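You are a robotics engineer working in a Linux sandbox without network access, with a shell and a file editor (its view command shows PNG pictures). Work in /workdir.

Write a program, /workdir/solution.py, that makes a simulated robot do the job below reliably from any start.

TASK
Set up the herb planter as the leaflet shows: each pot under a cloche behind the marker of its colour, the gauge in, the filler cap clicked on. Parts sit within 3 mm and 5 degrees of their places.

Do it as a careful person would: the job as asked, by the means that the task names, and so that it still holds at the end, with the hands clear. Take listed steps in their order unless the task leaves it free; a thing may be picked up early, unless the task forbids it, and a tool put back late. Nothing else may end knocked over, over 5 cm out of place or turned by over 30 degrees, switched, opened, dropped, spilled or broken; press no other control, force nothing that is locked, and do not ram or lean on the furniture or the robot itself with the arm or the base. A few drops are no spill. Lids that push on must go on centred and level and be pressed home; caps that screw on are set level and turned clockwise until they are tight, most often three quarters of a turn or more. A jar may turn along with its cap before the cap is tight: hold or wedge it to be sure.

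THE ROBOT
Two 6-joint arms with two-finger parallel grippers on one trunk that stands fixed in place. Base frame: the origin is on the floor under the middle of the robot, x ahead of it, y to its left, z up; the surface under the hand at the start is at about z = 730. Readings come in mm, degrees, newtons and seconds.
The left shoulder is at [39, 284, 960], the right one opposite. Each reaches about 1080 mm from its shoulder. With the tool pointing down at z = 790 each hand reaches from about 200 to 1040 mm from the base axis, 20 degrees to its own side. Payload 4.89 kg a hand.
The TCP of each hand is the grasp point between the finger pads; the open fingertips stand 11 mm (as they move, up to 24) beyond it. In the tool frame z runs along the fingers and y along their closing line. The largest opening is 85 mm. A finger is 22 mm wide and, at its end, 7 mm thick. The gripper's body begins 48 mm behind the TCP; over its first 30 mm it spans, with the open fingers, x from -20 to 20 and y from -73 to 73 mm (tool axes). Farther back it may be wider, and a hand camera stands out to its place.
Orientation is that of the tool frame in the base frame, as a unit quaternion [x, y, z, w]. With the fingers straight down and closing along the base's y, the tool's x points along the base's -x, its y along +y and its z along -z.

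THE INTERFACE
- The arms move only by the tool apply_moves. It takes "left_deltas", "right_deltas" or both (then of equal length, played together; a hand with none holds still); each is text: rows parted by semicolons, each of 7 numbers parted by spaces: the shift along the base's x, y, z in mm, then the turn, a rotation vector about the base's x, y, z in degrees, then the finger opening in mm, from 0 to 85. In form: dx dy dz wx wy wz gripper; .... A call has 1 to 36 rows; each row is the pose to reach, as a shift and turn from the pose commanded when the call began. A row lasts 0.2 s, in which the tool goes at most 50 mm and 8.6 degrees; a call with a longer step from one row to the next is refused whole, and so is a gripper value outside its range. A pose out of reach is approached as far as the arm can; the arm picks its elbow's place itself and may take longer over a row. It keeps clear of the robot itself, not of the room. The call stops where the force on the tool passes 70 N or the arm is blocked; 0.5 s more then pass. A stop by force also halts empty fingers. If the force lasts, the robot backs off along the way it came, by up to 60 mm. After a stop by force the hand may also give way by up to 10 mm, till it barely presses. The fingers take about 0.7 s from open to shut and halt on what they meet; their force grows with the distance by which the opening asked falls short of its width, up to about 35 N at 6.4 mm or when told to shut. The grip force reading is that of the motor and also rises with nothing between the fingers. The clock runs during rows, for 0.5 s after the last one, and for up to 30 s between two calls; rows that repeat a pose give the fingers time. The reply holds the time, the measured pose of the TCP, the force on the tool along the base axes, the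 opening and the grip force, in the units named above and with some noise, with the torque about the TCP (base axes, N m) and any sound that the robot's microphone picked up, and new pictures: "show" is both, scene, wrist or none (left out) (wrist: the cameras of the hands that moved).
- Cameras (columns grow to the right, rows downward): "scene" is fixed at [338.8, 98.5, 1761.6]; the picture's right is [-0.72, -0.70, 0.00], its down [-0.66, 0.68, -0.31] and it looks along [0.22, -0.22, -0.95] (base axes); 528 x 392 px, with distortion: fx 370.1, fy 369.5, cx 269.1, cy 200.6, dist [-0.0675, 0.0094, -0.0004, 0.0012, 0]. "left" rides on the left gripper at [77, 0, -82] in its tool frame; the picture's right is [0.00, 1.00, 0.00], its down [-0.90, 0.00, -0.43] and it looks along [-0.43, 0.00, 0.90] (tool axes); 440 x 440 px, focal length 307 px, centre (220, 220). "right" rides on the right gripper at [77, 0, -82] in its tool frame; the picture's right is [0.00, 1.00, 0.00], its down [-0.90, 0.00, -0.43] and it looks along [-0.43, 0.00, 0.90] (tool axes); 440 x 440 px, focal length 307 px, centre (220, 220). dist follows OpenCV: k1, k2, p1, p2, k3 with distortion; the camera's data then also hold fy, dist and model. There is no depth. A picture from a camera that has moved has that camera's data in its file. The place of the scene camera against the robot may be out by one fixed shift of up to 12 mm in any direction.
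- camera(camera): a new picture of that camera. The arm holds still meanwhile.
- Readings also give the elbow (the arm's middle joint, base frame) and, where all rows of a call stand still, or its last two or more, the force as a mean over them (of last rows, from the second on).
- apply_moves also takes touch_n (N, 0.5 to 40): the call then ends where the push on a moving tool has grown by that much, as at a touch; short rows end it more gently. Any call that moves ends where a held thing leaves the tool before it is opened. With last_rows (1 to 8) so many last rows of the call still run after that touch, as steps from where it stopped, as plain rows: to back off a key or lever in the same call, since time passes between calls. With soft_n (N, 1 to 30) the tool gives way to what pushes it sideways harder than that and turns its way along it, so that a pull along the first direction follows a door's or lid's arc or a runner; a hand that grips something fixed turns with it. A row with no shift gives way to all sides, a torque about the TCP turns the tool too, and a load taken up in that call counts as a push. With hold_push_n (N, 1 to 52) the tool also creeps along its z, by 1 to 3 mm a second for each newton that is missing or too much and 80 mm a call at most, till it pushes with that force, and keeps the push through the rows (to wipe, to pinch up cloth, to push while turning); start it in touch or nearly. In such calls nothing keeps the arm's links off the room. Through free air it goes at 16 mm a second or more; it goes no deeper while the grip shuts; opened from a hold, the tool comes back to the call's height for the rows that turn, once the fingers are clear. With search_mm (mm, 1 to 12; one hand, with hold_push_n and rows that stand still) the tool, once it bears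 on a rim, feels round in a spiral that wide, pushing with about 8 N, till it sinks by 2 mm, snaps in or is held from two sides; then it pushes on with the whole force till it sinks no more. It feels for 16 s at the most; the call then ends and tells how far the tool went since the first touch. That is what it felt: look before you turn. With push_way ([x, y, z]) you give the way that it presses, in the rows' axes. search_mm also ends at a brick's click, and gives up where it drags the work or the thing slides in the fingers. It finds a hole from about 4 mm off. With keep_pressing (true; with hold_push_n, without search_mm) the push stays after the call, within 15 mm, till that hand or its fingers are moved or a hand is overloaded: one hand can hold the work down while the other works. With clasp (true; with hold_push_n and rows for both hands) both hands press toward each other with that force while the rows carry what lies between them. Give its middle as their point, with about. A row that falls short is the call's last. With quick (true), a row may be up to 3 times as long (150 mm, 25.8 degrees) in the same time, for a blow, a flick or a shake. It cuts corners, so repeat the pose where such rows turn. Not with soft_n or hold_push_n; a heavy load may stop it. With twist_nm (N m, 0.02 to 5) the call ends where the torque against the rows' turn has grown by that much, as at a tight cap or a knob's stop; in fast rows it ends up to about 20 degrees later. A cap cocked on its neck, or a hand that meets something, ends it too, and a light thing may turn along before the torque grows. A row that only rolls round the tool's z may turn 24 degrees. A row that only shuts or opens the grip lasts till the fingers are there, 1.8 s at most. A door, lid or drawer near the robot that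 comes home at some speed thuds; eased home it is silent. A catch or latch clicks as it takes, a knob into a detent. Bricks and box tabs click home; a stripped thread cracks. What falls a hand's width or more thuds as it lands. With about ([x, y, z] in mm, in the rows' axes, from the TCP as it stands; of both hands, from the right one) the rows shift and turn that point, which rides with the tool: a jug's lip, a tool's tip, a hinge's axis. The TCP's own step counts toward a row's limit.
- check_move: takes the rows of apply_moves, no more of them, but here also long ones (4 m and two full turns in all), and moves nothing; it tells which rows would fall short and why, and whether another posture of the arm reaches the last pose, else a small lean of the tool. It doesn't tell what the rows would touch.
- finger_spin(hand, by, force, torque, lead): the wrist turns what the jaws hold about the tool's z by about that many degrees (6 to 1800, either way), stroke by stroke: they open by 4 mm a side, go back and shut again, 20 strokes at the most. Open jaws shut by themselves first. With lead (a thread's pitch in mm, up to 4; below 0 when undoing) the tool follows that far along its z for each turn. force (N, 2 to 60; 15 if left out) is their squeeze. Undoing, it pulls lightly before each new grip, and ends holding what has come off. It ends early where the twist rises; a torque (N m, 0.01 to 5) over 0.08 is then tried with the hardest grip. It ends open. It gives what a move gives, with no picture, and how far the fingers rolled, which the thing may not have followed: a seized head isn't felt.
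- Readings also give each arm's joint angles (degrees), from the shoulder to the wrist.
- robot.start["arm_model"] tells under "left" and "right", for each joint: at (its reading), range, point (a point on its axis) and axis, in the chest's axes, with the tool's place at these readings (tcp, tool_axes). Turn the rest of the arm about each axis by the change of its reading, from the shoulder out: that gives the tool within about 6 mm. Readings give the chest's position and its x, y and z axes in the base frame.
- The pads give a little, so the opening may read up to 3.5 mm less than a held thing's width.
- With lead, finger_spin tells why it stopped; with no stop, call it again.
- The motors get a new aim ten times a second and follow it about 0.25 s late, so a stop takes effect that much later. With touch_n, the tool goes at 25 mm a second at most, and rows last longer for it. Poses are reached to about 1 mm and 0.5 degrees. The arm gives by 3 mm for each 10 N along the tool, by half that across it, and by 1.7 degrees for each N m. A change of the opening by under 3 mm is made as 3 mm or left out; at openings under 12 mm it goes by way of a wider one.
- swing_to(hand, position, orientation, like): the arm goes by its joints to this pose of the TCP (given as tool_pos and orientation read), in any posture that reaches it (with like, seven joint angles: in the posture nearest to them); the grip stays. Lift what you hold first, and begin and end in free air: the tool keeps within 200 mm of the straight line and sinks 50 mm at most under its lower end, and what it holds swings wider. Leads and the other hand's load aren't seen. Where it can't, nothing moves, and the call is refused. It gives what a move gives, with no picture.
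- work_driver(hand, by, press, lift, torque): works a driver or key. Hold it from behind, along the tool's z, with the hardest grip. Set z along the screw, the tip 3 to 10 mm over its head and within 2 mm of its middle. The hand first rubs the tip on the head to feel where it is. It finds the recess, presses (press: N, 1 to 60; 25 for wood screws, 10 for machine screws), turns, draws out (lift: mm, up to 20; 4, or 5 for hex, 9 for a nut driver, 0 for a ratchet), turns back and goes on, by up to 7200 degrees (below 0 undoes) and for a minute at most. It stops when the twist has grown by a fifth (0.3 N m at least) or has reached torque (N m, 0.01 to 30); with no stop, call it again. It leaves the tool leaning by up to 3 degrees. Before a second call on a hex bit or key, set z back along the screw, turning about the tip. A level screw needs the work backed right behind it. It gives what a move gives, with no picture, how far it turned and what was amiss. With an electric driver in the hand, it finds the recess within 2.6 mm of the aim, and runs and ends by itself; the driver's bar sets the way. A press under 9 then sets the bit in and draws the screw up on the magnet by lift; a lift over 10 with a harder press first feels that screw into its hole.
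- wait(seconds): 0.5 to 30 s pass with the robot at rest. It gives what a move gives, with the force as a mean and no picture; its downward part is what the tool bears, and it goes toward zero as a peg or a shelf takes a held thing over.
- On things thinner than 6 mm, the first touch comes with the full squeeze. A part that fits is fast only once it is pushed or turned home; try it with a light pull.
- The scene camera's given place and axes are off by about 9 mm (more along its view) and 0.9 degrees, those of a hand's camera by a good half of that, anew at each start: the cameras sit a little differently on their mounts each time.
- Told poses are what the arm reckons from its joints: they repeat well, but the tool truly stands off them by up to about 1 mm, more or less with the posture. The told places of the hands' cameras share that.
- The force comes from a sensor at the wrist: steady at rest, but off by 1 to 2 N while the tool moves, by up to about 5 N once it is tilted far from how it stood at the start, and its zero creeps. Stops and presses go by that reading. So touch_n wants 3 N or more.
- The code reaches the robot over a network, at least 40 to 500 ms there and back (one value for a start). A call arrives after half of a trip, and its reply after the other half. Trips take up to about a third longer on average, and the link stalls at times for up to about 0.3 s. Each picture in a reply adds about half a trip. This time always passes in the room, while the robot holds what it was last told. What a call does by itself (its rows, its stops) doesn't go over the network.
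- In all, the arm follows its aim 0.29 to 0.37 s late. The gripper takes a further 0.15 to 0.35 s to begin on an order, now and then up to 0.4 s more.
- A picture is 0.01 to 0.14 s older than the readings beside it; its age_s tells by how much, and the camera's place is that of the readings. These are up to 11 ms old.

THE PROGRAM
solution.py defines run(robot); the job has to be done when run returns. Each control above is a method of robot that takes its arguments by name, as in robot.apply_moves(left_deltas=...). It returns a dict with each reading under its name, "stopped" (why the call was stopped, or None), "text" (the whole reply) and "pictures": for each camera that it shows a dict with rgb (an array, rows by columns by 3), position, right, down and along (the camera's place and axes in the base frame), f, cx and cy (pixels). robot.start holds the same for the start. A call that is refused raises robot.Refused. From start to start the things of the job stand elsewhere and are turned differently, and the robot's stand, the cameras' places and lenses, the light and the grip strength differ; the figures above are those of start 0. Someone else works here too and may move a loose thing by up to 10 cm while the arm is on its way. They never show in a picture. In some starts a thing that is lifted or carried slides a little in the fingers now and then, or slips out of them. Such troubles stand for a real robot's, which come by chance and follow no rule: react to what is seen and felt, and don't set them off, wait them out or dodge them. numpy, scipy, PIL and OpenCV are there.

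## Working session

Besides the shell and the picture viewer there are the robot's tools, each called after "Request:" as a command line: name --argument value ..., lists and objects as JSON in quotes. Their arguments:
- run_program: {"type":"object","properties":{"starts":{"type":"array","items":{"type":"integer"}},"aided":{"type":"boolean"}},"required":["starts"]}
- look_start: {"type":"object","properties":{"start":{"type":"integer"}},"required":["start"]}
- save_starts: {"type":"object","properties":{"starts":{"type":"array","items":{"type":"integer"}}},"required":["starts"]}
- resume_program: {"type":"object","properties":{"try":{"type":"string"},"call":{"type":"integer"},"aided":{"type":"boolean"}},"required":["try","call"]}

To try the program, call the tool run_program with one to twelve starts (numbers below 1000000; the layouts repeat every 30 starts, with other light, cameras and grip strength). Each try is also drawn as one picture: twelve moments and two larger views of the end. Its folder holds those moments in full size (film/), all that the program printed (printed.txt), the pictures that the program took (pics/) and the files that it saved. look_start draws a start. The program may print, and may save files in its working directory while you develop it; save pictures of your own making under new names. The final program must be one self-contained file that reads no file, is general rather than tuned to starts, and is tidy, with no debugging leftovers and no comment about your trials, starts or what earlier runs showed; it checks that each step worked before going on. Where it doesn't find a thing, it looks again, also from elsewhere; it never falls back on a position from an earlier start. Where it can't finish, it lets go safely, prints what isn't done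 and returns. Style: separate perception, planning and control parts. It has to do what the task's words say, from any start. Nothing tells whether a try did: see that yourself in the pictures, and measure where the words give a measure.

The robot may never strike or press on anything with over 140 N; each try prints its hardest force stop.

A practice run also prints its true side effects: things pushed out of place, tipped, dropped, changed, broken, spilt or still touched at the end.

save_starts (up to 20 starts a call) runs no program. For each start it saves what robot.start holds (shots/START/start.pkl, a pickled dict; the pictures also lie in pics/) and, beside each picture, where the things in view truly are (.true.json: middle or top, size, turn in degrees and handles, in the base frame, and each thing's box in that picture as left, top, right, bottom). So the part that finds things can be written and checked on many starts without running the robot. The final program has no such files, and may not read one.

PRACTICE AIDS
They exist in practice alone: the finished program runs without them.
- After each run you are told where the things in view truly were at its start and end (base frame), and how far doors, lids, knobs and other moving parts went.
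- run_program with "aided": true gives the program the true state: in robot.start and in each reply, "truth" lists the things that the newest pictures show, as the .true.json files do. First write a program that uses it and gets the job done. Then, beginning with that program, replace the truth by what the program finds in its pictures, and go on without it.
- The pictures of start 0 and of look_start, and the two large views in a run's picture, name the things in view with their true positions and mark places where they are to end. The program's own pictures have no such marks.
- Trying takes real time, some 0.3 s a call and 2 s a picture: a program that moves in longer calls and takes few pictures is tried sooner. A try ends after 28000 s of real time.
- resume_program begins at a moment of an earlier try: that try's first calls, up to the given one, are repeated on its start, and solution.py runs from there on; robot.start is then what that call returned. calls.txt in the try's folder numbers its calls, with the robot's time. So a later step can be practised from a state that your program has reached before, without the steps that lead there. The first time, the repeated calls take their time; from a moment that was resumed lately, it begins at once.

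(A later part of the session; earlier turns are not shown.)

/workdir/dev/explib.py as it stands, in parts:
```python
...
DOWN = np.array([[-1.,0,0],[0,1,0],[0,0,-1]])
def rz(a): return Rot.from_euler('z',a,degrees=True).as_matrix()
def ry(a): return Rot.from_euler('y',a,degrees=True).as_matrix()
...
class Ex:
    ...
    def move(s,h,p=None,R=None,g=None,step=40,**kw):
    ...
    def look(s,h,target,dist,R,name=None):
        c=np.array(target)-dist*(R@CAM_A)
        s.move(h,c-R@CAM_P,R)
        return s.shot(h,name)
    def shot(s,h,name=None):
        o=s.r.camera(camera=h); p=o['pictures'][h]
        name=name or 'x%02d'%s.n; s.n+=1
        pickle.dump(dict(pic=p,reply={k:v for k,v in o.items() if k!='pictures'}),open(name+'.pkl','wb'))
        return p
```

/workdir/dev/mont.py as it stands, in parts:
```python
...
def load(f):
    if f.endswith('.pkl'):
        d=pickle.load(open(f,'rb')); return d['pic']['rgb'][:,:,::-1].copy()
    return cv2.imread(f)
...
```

View /workdir/pics/m2.png

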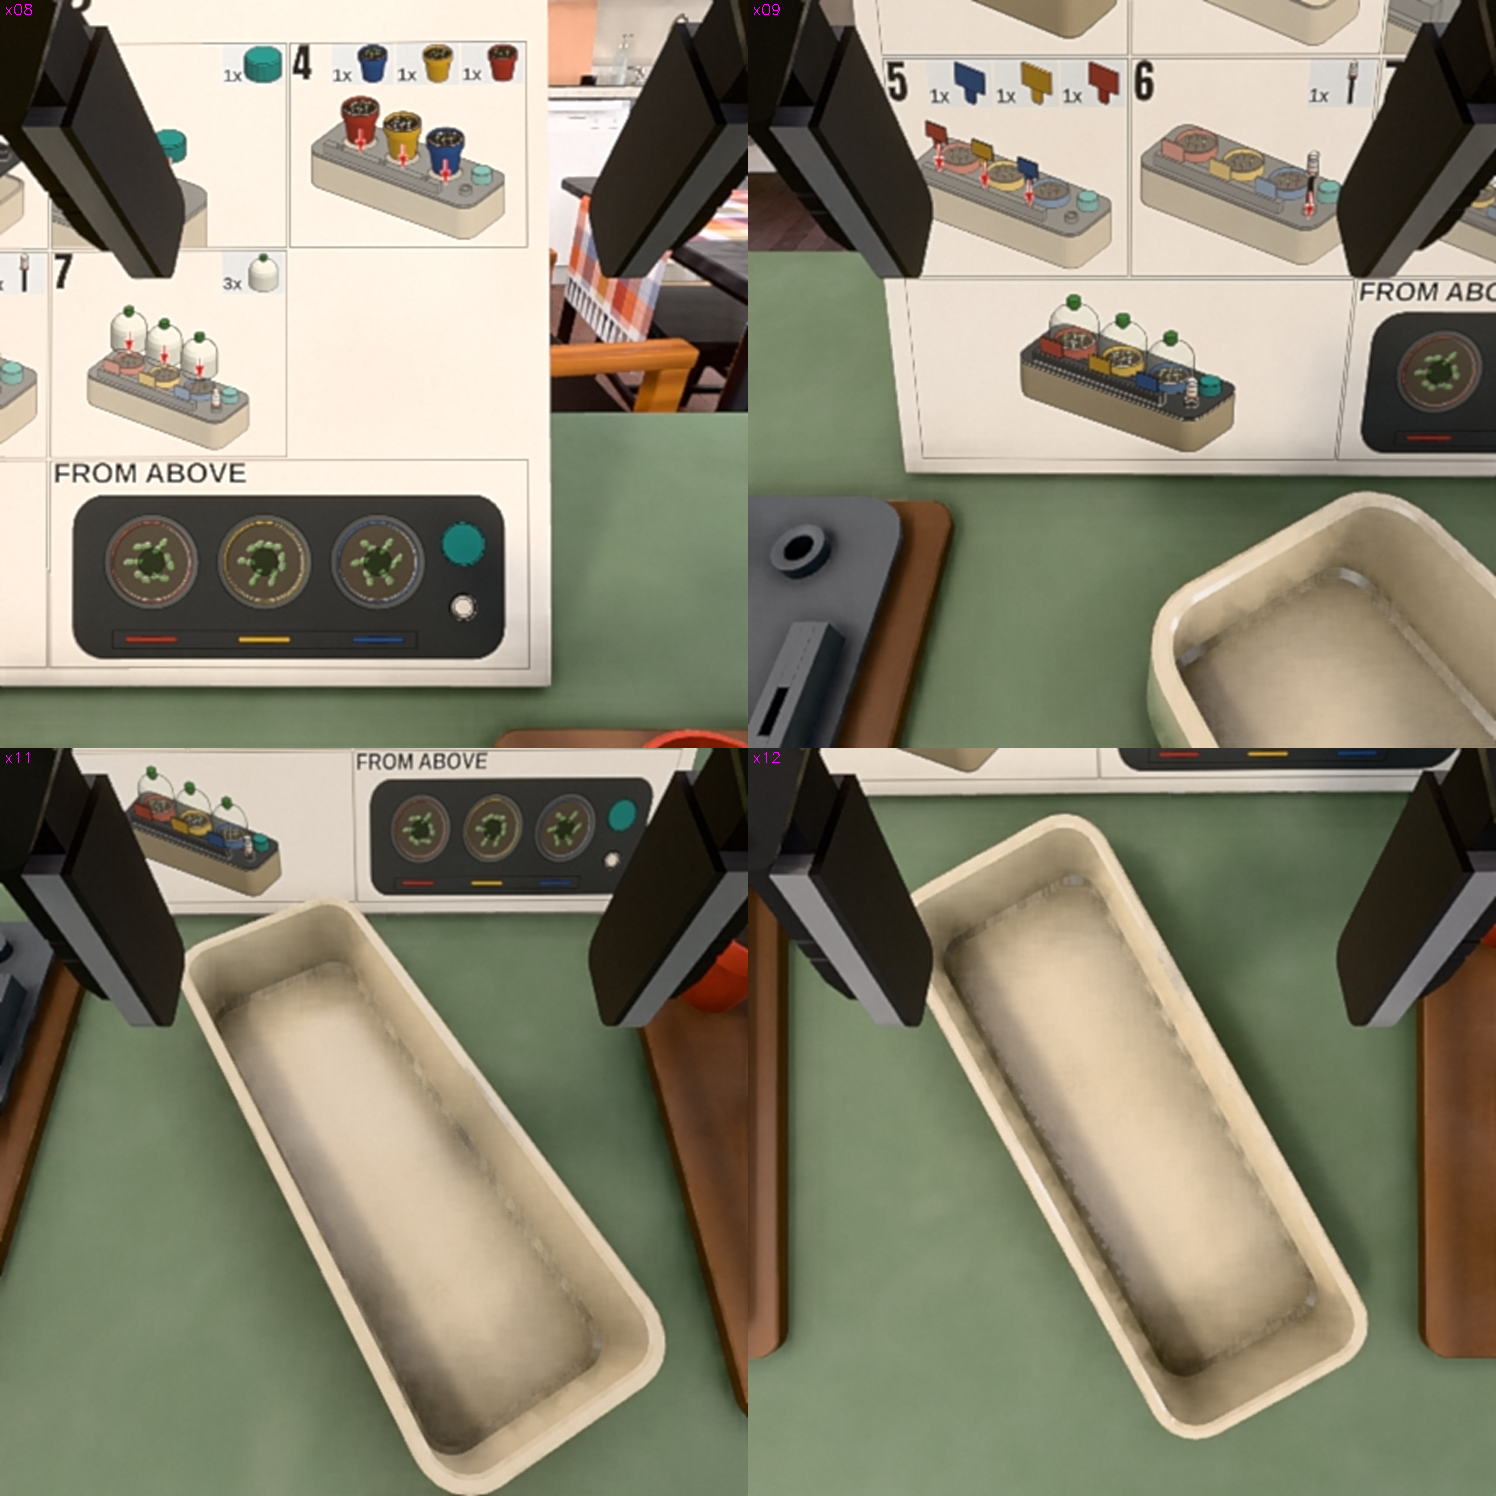

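View /workdir/pics/m3.png

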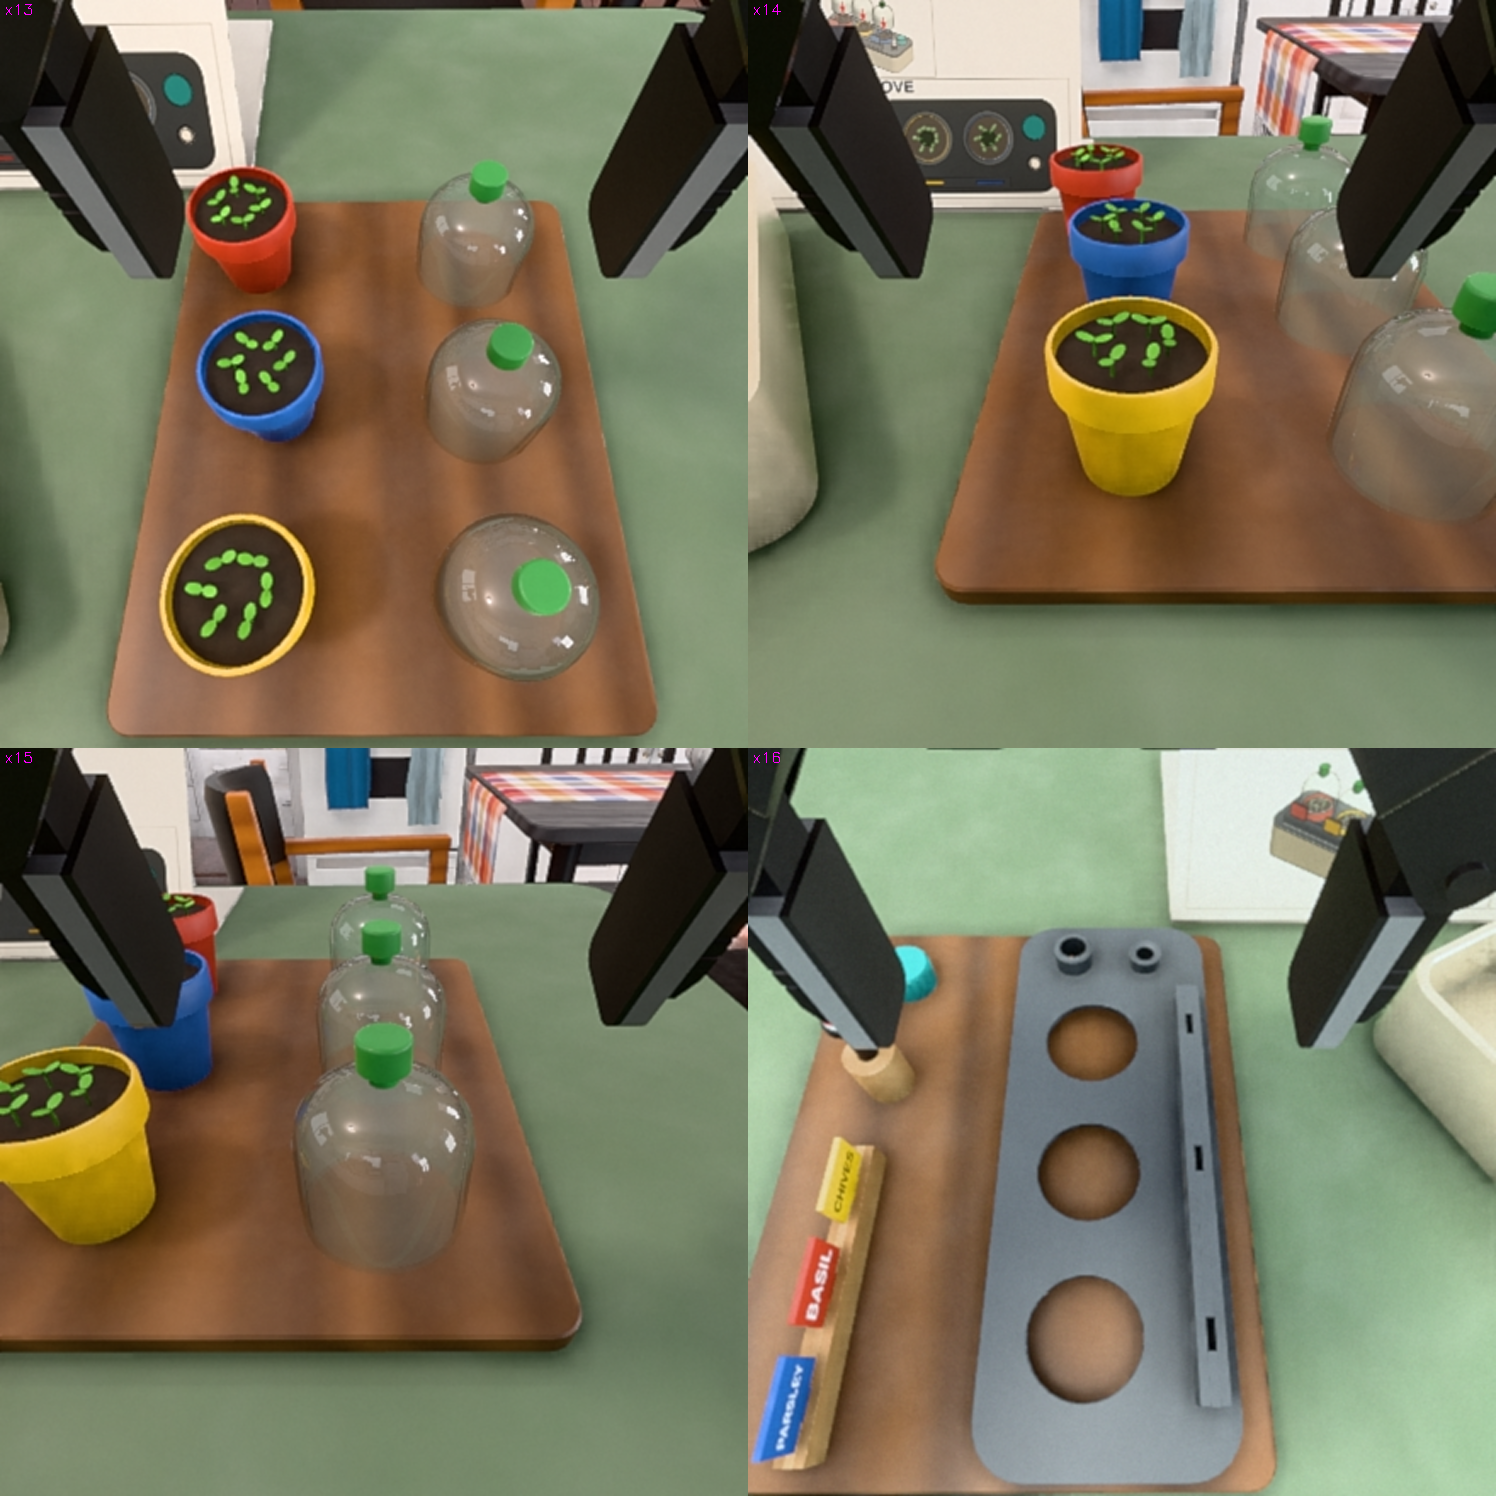

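View /workdir/pics/m4.png

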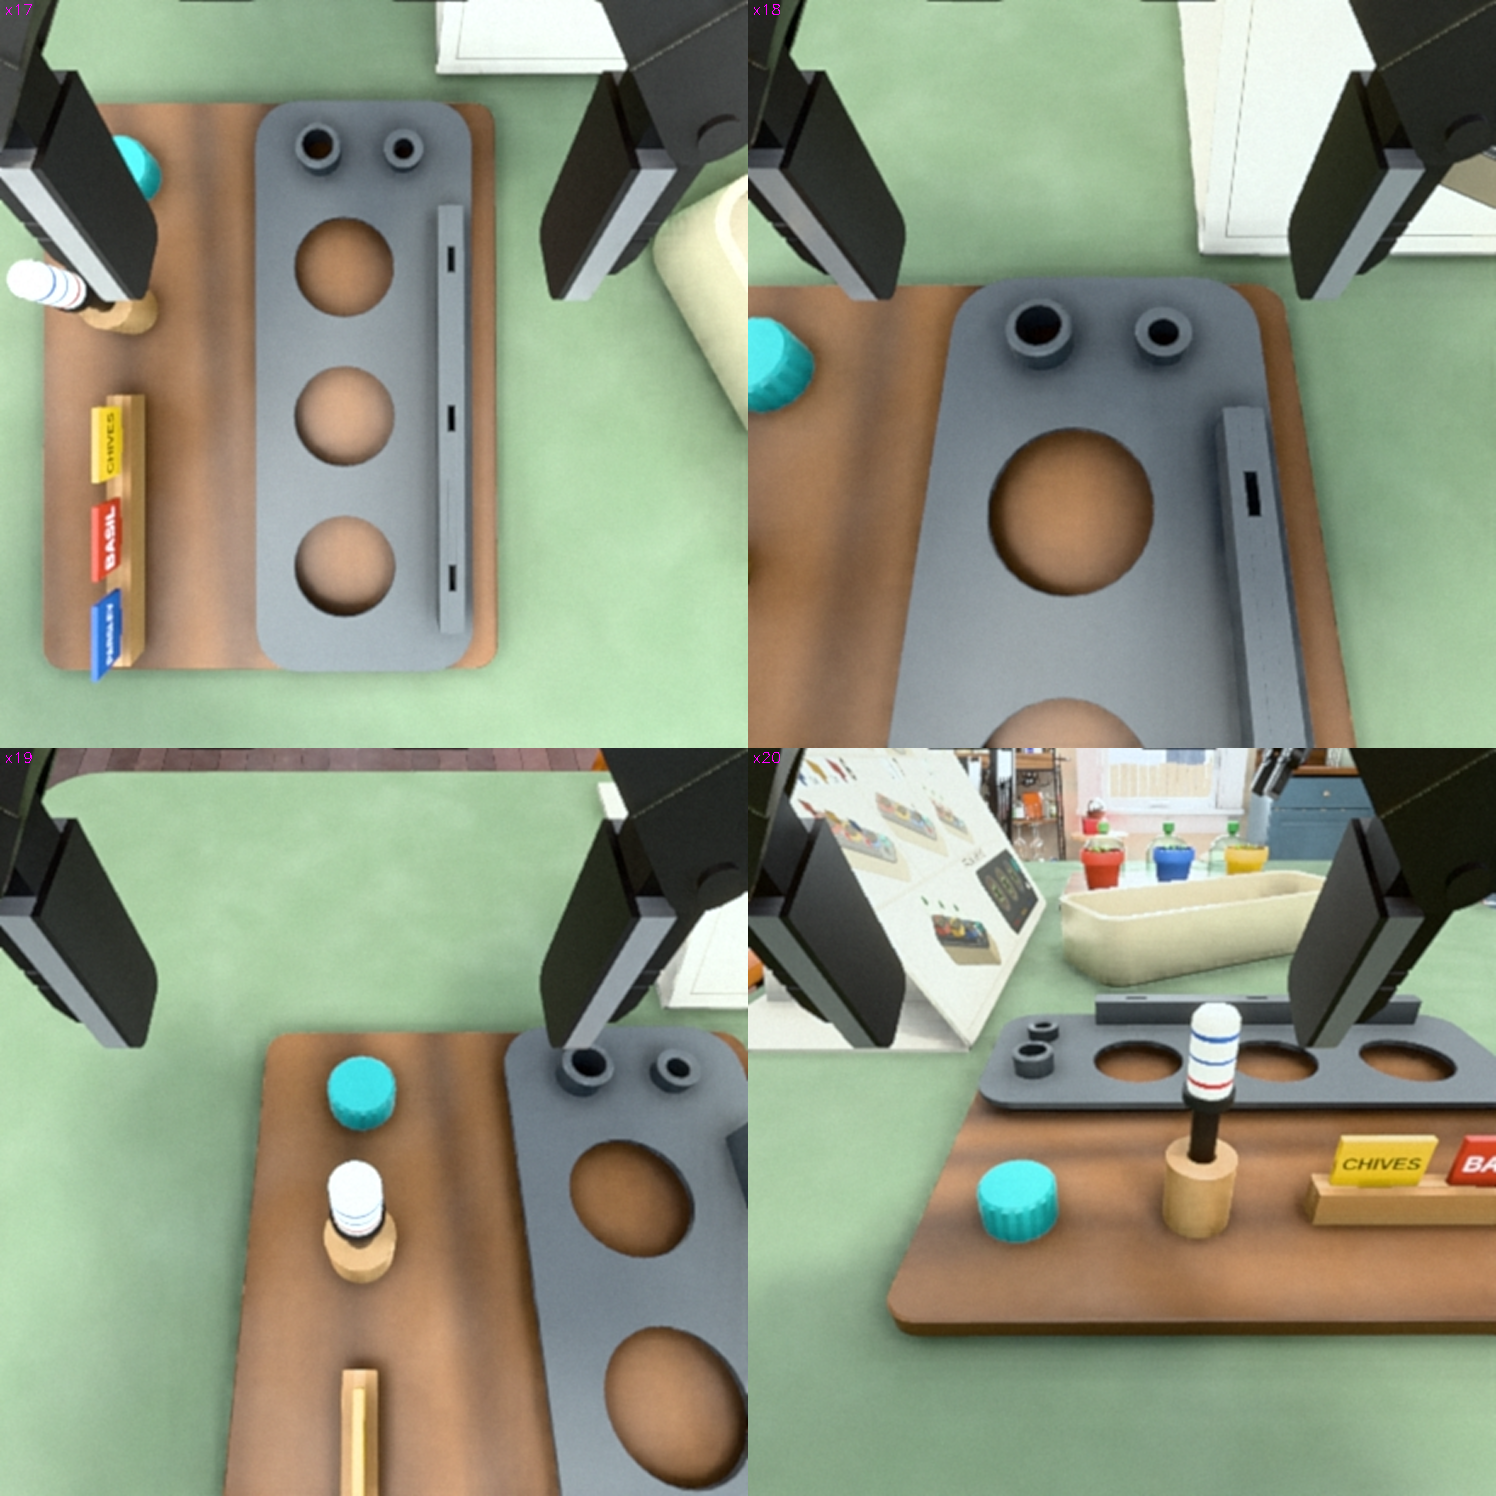

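View /workdir/pics/m5.png

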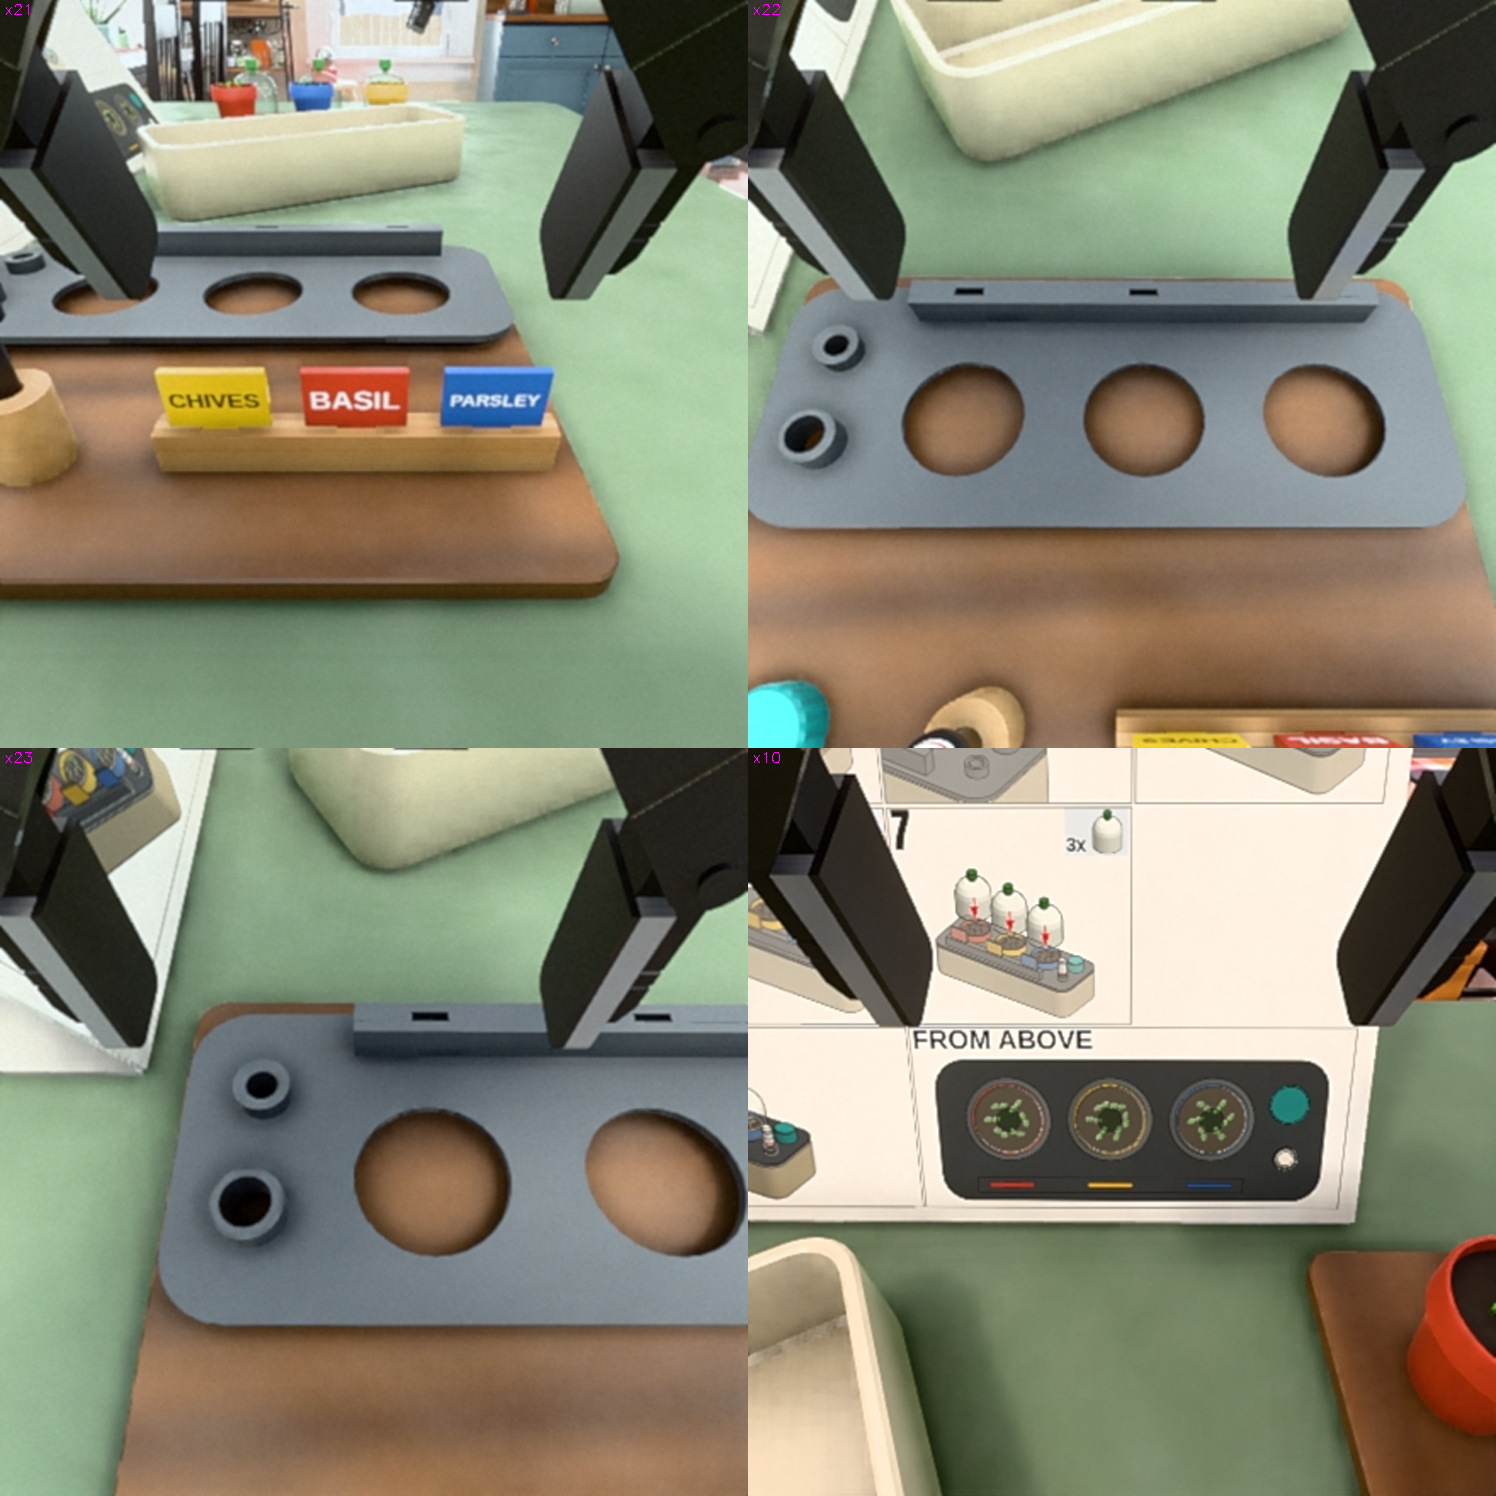

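View /workdir/runs/004_start0/film.png

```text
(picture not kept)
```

```bash
cd /workdir; cat > dev/geo.py <<'EOF'
import numpy as np, cv2, pickle, json
from scipy.spatial.transform import Rotation as Rot
def camR(p):
    M=np.array([p['right'],p['down'],p['along']],float).T
    u,s,vt=np.linalg.svd(M); return u@vt
def proj(p,X,R=None,c=None):
    R=camR(p) if R is None else R; c=np.array(p['position']) if c is None else c
    q=(np.asarray(X,float)-c)@R
    x=q[...,0]/q[...,2]; y=q[...,1]/q[...,2]
    if 'dist' in p:
        k1,k2,p1,p2,k3=p['dist']; r2=x*x+y*y; s=1+k1*r2+k2*r2*r2+k3*r2**3
        x,y=x*s+2*p1*x*y+p2*(r2+2*x*x),y*s+p1*(r2+2*y*y)+2*p2*x*y
    return np.stack([p['f']*x+p['cx'],p.get('fy',p['f'])*y+p['cy']],-1)
def rect(p,x0,x1,y0,y1,z,res=1.,R=None,c=None):
    xs=np.arange(x1,x0,-res); ys=np.arange(y1,y0,-res)
    X,Y=np.meshgrid(xs,ys,indexing='ij')
    uv=proj(p,np.stack([X,Y,X*0+z],-1),R,c).astype(np.float32)-0.5
    return cv2.remap(p['rgb'],uv[...,0],uv[...,1],cv2.INTER_CUBIC)
EOF
python3 -c "
import sys; sys.path.insert(0,'dev')
from geo import *
ims=[]
for s in [0,2,3,4,6,11,13,15,17,19,22,27]:
    p=pickle.load(open(f'shots/{s}/start.pkl','rb'))['pictures']['scene']
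    im=rect(p,100,1300,-950,750,730,4.)
    for x in range(200,1300,100): cv2.line(im,(0,(1300-x)//4),(6 if x%500 else 20,(1300-x)//4),(255,255,0))
    cv2.circle(im,((750-420)//4,(1300-60)//4),900//4,(255,0,0)); cv2.circle(im,((750+420)//4,(1300-60)//4),900//4,(0,0,255))
    cv2.putText(im,str(s),(5,15),0,.5,(255,255,255))
    ims.append(im)
cv2.imwrite('pics/m1.png',np.vstack([np.hstack(ims[i:i+3]) for i in range(0,12,3)])[:,:,::-1])
for s in range(20,30):
    t=json.load(open(f'shots/{s}/pics/000_scene.true.json'))['things']
    print(s,'; '.join(f\"{x['name'][-7:]} {x['centre'][:2]} {x['yaw']}\".replace('.0','') for x in t if 'marker' not in x['name']))
"
```

```text
20  trough [577, -283] -11; er deck [695, 0] 0; sil pot [786, -493] -91; cloche [594, -600] -91; ves pot [596, -490] -91; cloche [689, -601] -91; ley pot [687, -465] -23; cloche [784, -603] -91; r gauge [735, 122] -90; ler cap [805, 122] -90; k board [695, 50] -90; t board [690, -546] -91; leaflet [959, -247] -90
21  trough [706, -181] 3; er deck [745, 65] -32; sil pot [890, -395] -90; cloche [700, -505] -90; ves pot [700, -395] -90; cloche [795, -505] -90; ley pot [787, -406] 34; cloche [890, -505] -90; r gauge [832, 223] -89; ler cap [883, 227] -85; k board [793, 150] -89
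22  trough [727, -253] -128; er deck [795, 0] 0; sil pot [909, -491] 95; cloche [700, -605] -90; ves pot [700, -495] -90; cloche [795, -605] -90; ley pot [795, -495] -90; cloche [890, -605] -90; r gauge [835, 122] -90; ler cap [905, 122] -90; k board [795, 50] -90
23  trough [631, -266] 11; er deck [743, -27] -1; sil pot [840, -545] -90; cloche [650, -655] -90; ves pot [650, -545] -90; cloche [745, -655] -90; ley pot [762, -564] -100; cloche [840, -655] -90; r gauge [785, 95] -91; ler cap [866, 82] -67; k board [744, 23] -91
24  trough [713, -194] 178; er deck [745, 50] 0; sil pot [835, -450] -88; cloche [649, -567] -88; ves pot [649, -439] 55; cloche [744, -564] -88; ley pot [740, -454] -88; cloche [839, -560] -88; r gauge [785, 172] -90; ler cap [855, 172] -90; k board [745, 100] -90
25  trough [644, -164] 154; er deck [745, 50] 0; sil pot [856, -455] 20; cloche [650, -555] -90; ves pot [650, -445] -90; cloche [745, -555] -90; ley pot [736, -455] 131; cloche [840, -555] -90; r gauge [785, 172] -90; ler cap [843, 170] 109; k board [745, 100] -90
26  trough [786, -178] -176; er deck [815, 22] 169; sil pot [918, -445] 167; cloche [751, -559] -89; ves pot [748, -449] -89; cloche [846, -557] -89; ley pot [843, -447] -89; cloche [941, -555] -89; r gauge [883, 148] -91; ler cap [973, 143] 164; t board [844, -502] -89; k board [842, 77] -91
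27  trough [762, -223] -162; er deck [795, 0] 0; sil pot [878, -516] 41; cloche [699, -598] -91; ves pot [701, -488] -91; cloche [794, -599] -91; ley pot [796, -489] -91; cloche [889, -600] -91; r gauge [835, 122] -90; ler cap [905, 122] -90; k board [795, 50] -90; t board [795, -544] -91
28  trough [541, -306] 148; er deck [631, -74] -5; sil pot [736, -568] 119; cloche [550, -658] -90; ves pot [551, -548] -90; cloche [645, -658] -90; ley pot [646, -548] -90; cloche [740, -659] -90; r gauge [683, 44] -95; ler cap [753, 37] -95; leaflet [910, -300] -90; t board [645, -603] -90; k board [636, -24] -95
29  trough [617, -211] -166; er deck [695, 0] 0; sil pot [790, -495] -90; cloche [600, -605] -90; ves pot [600, -495] -90; cloche [695, -605] -90; ley pot [703, -479] 7; cloche [790, -605] -90; r gauge [735, 122] -90; ler cap [805, 122] -90; k board [695, 50] -90
```

View /workdir/pics/m1.png

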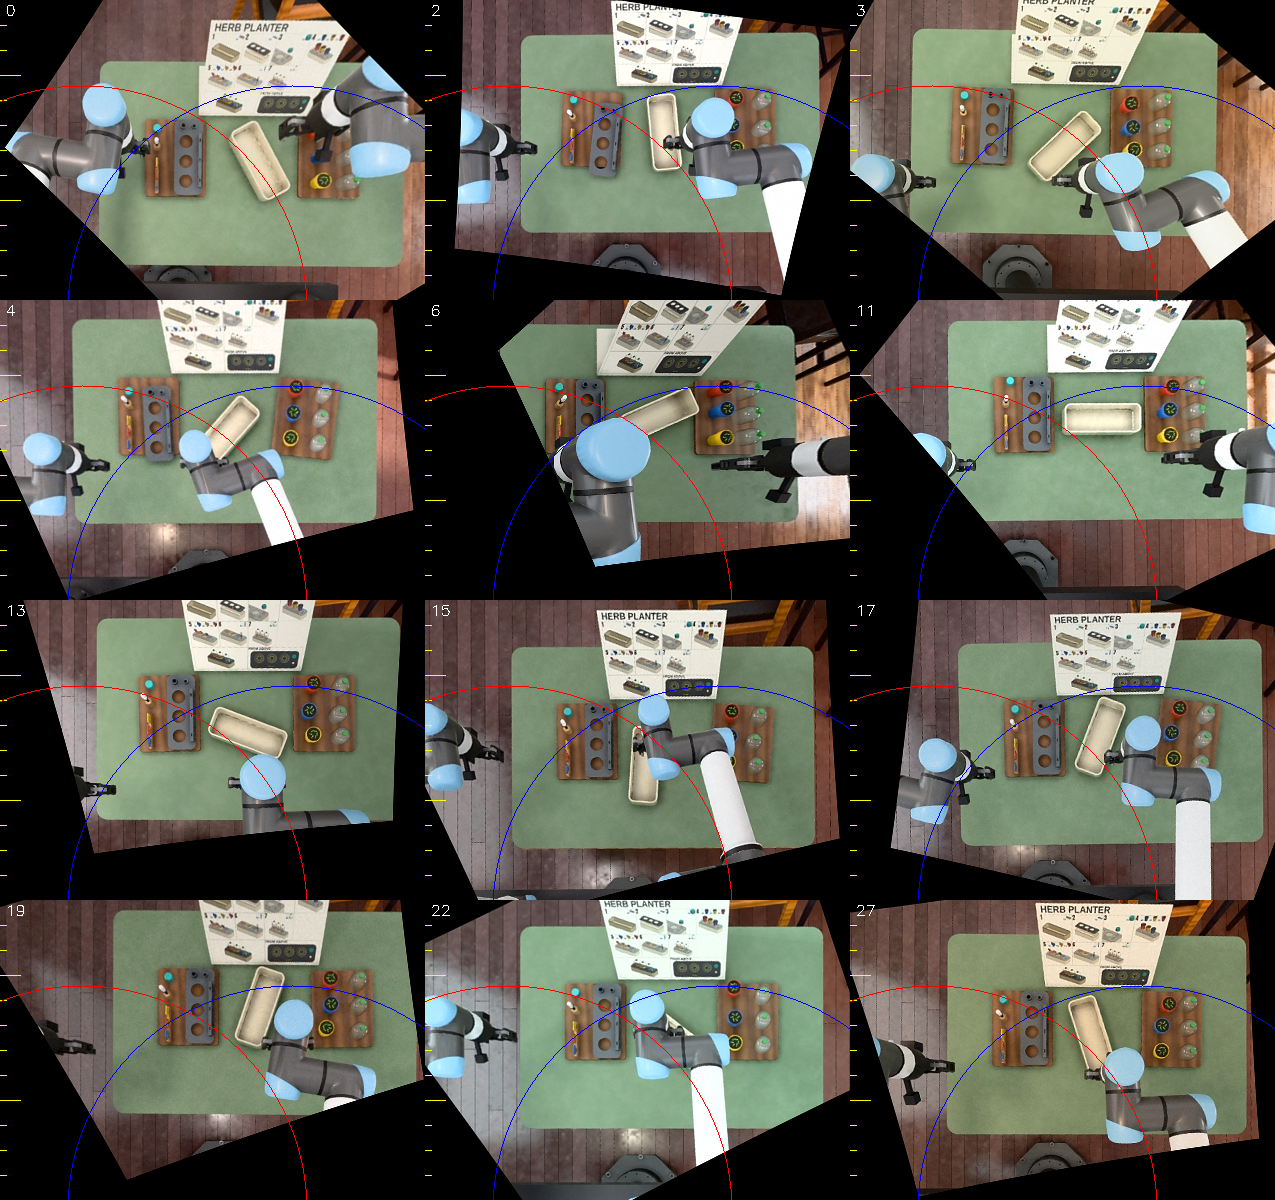

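```bash
cd /workdir; cat dev/explib.py > solution.py; cat >> solution.py <<'EOF'
def run(robot):
    e=Ex(robot)
    T={t['name']:t for t in robot.start['truth']}
    json.dump(robot.start['truth'],open('truth.json','w'))
    d=np.array(T['planter deck']['centre'])
    e.move('right',[450,-550,1000],DOWN)
    for h,s in (('left',1),('right',-1)):
        e.move(h,[d[0]-250,s*200,900],DOWN)
        for g in (85,60,40,20,0):
            e.move(h,g=g); robot.wait(seconds=1); e.shot(h,f'{h}_f{g}')
        e.move(h,g=85)
        k=0
        for psi,tilt,dist,off in ((0,0,250,0),(0,20,230,0),(0,0,190,60),(-45,0,230,0),(-90,0,220,0),(-90,0,190,70),(-135,0,240,0),(-45,10,300,0),(45,0,240,0),(90,0,220,0),(90,-10,220,-50)):
            e.look(h,d+[off,0,0],dist,rz(psi)@ry(tilt)@DOWN,f'{h}_v{k:02d}'); k+=1
        e.move(h,[450,s*550,1000],DOWN)
    # views of the other hand
    e.move('left',[450,150,950],DOWN)
    e.move('right',[450,-300,1000],rz(90)@DOWN)
    e.look('right',[430,150,1020],330,rz(90)@ry(-64.4)@DOWN,'hand_side')
    e.move('left',[450,150,950],rz(90)@DOWN)
    e.shot('right','hand_front')
    e.move('left',g=0); robot.wait(seconds=1)
    e.shot('right','hand_front0')
    e.move('left',[450,150,950],rz(-90)@DOWN,g=40)
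    e.shot('right','hand_back')
    e.move('right',[450,-300,1000],rz(90)@DOWN)
    e.move('left',[450,550,1000],DOWN,g=85)
    t=T['planter trough']; c=np.array(t['centre']); a=(t['yaw']+90)%180-90
    R=rz(a)@DOWN
    w=c+rz(a)@[0,-52,0]
    e.move('right',[w[0],w[1],860],R,g=30)
    e.shot('right','tr0')
    e.move('right',[w[0],w[1],790],R,g=30,step=15)
    e.move('right',g=0); print(robot.wait(seconds=1)['text'])
    e.shot('right','tr1')
    e.move('right',[w[0],w[1],805],R,step=5); print(robot.wait(seconds=1)['text'])
    e.shot('right','tr2')
    e.move('right',[d[0]-270,w[1],805],R,step=20)
    R=rz(90)@DOWN
    e.move('right',[d[0]-270+52,w[1],805],R,step=20)
    e.move('right',[d[0]-270+52,-50,805],R,step=20)
    e.move('right',[d[0]-270+52,-50,785],R,step=4,touch_n=5);print(e.last['text'])
    e.move('right',g=30); robot.wait(seconds=1)
    e.move('right',[d[0]-270+52,-50,950],R)
    e.shot('right','tr3')
    e.move('right',[450,-550,1000],DOWN)
EOF
```

```text
(no output)
```

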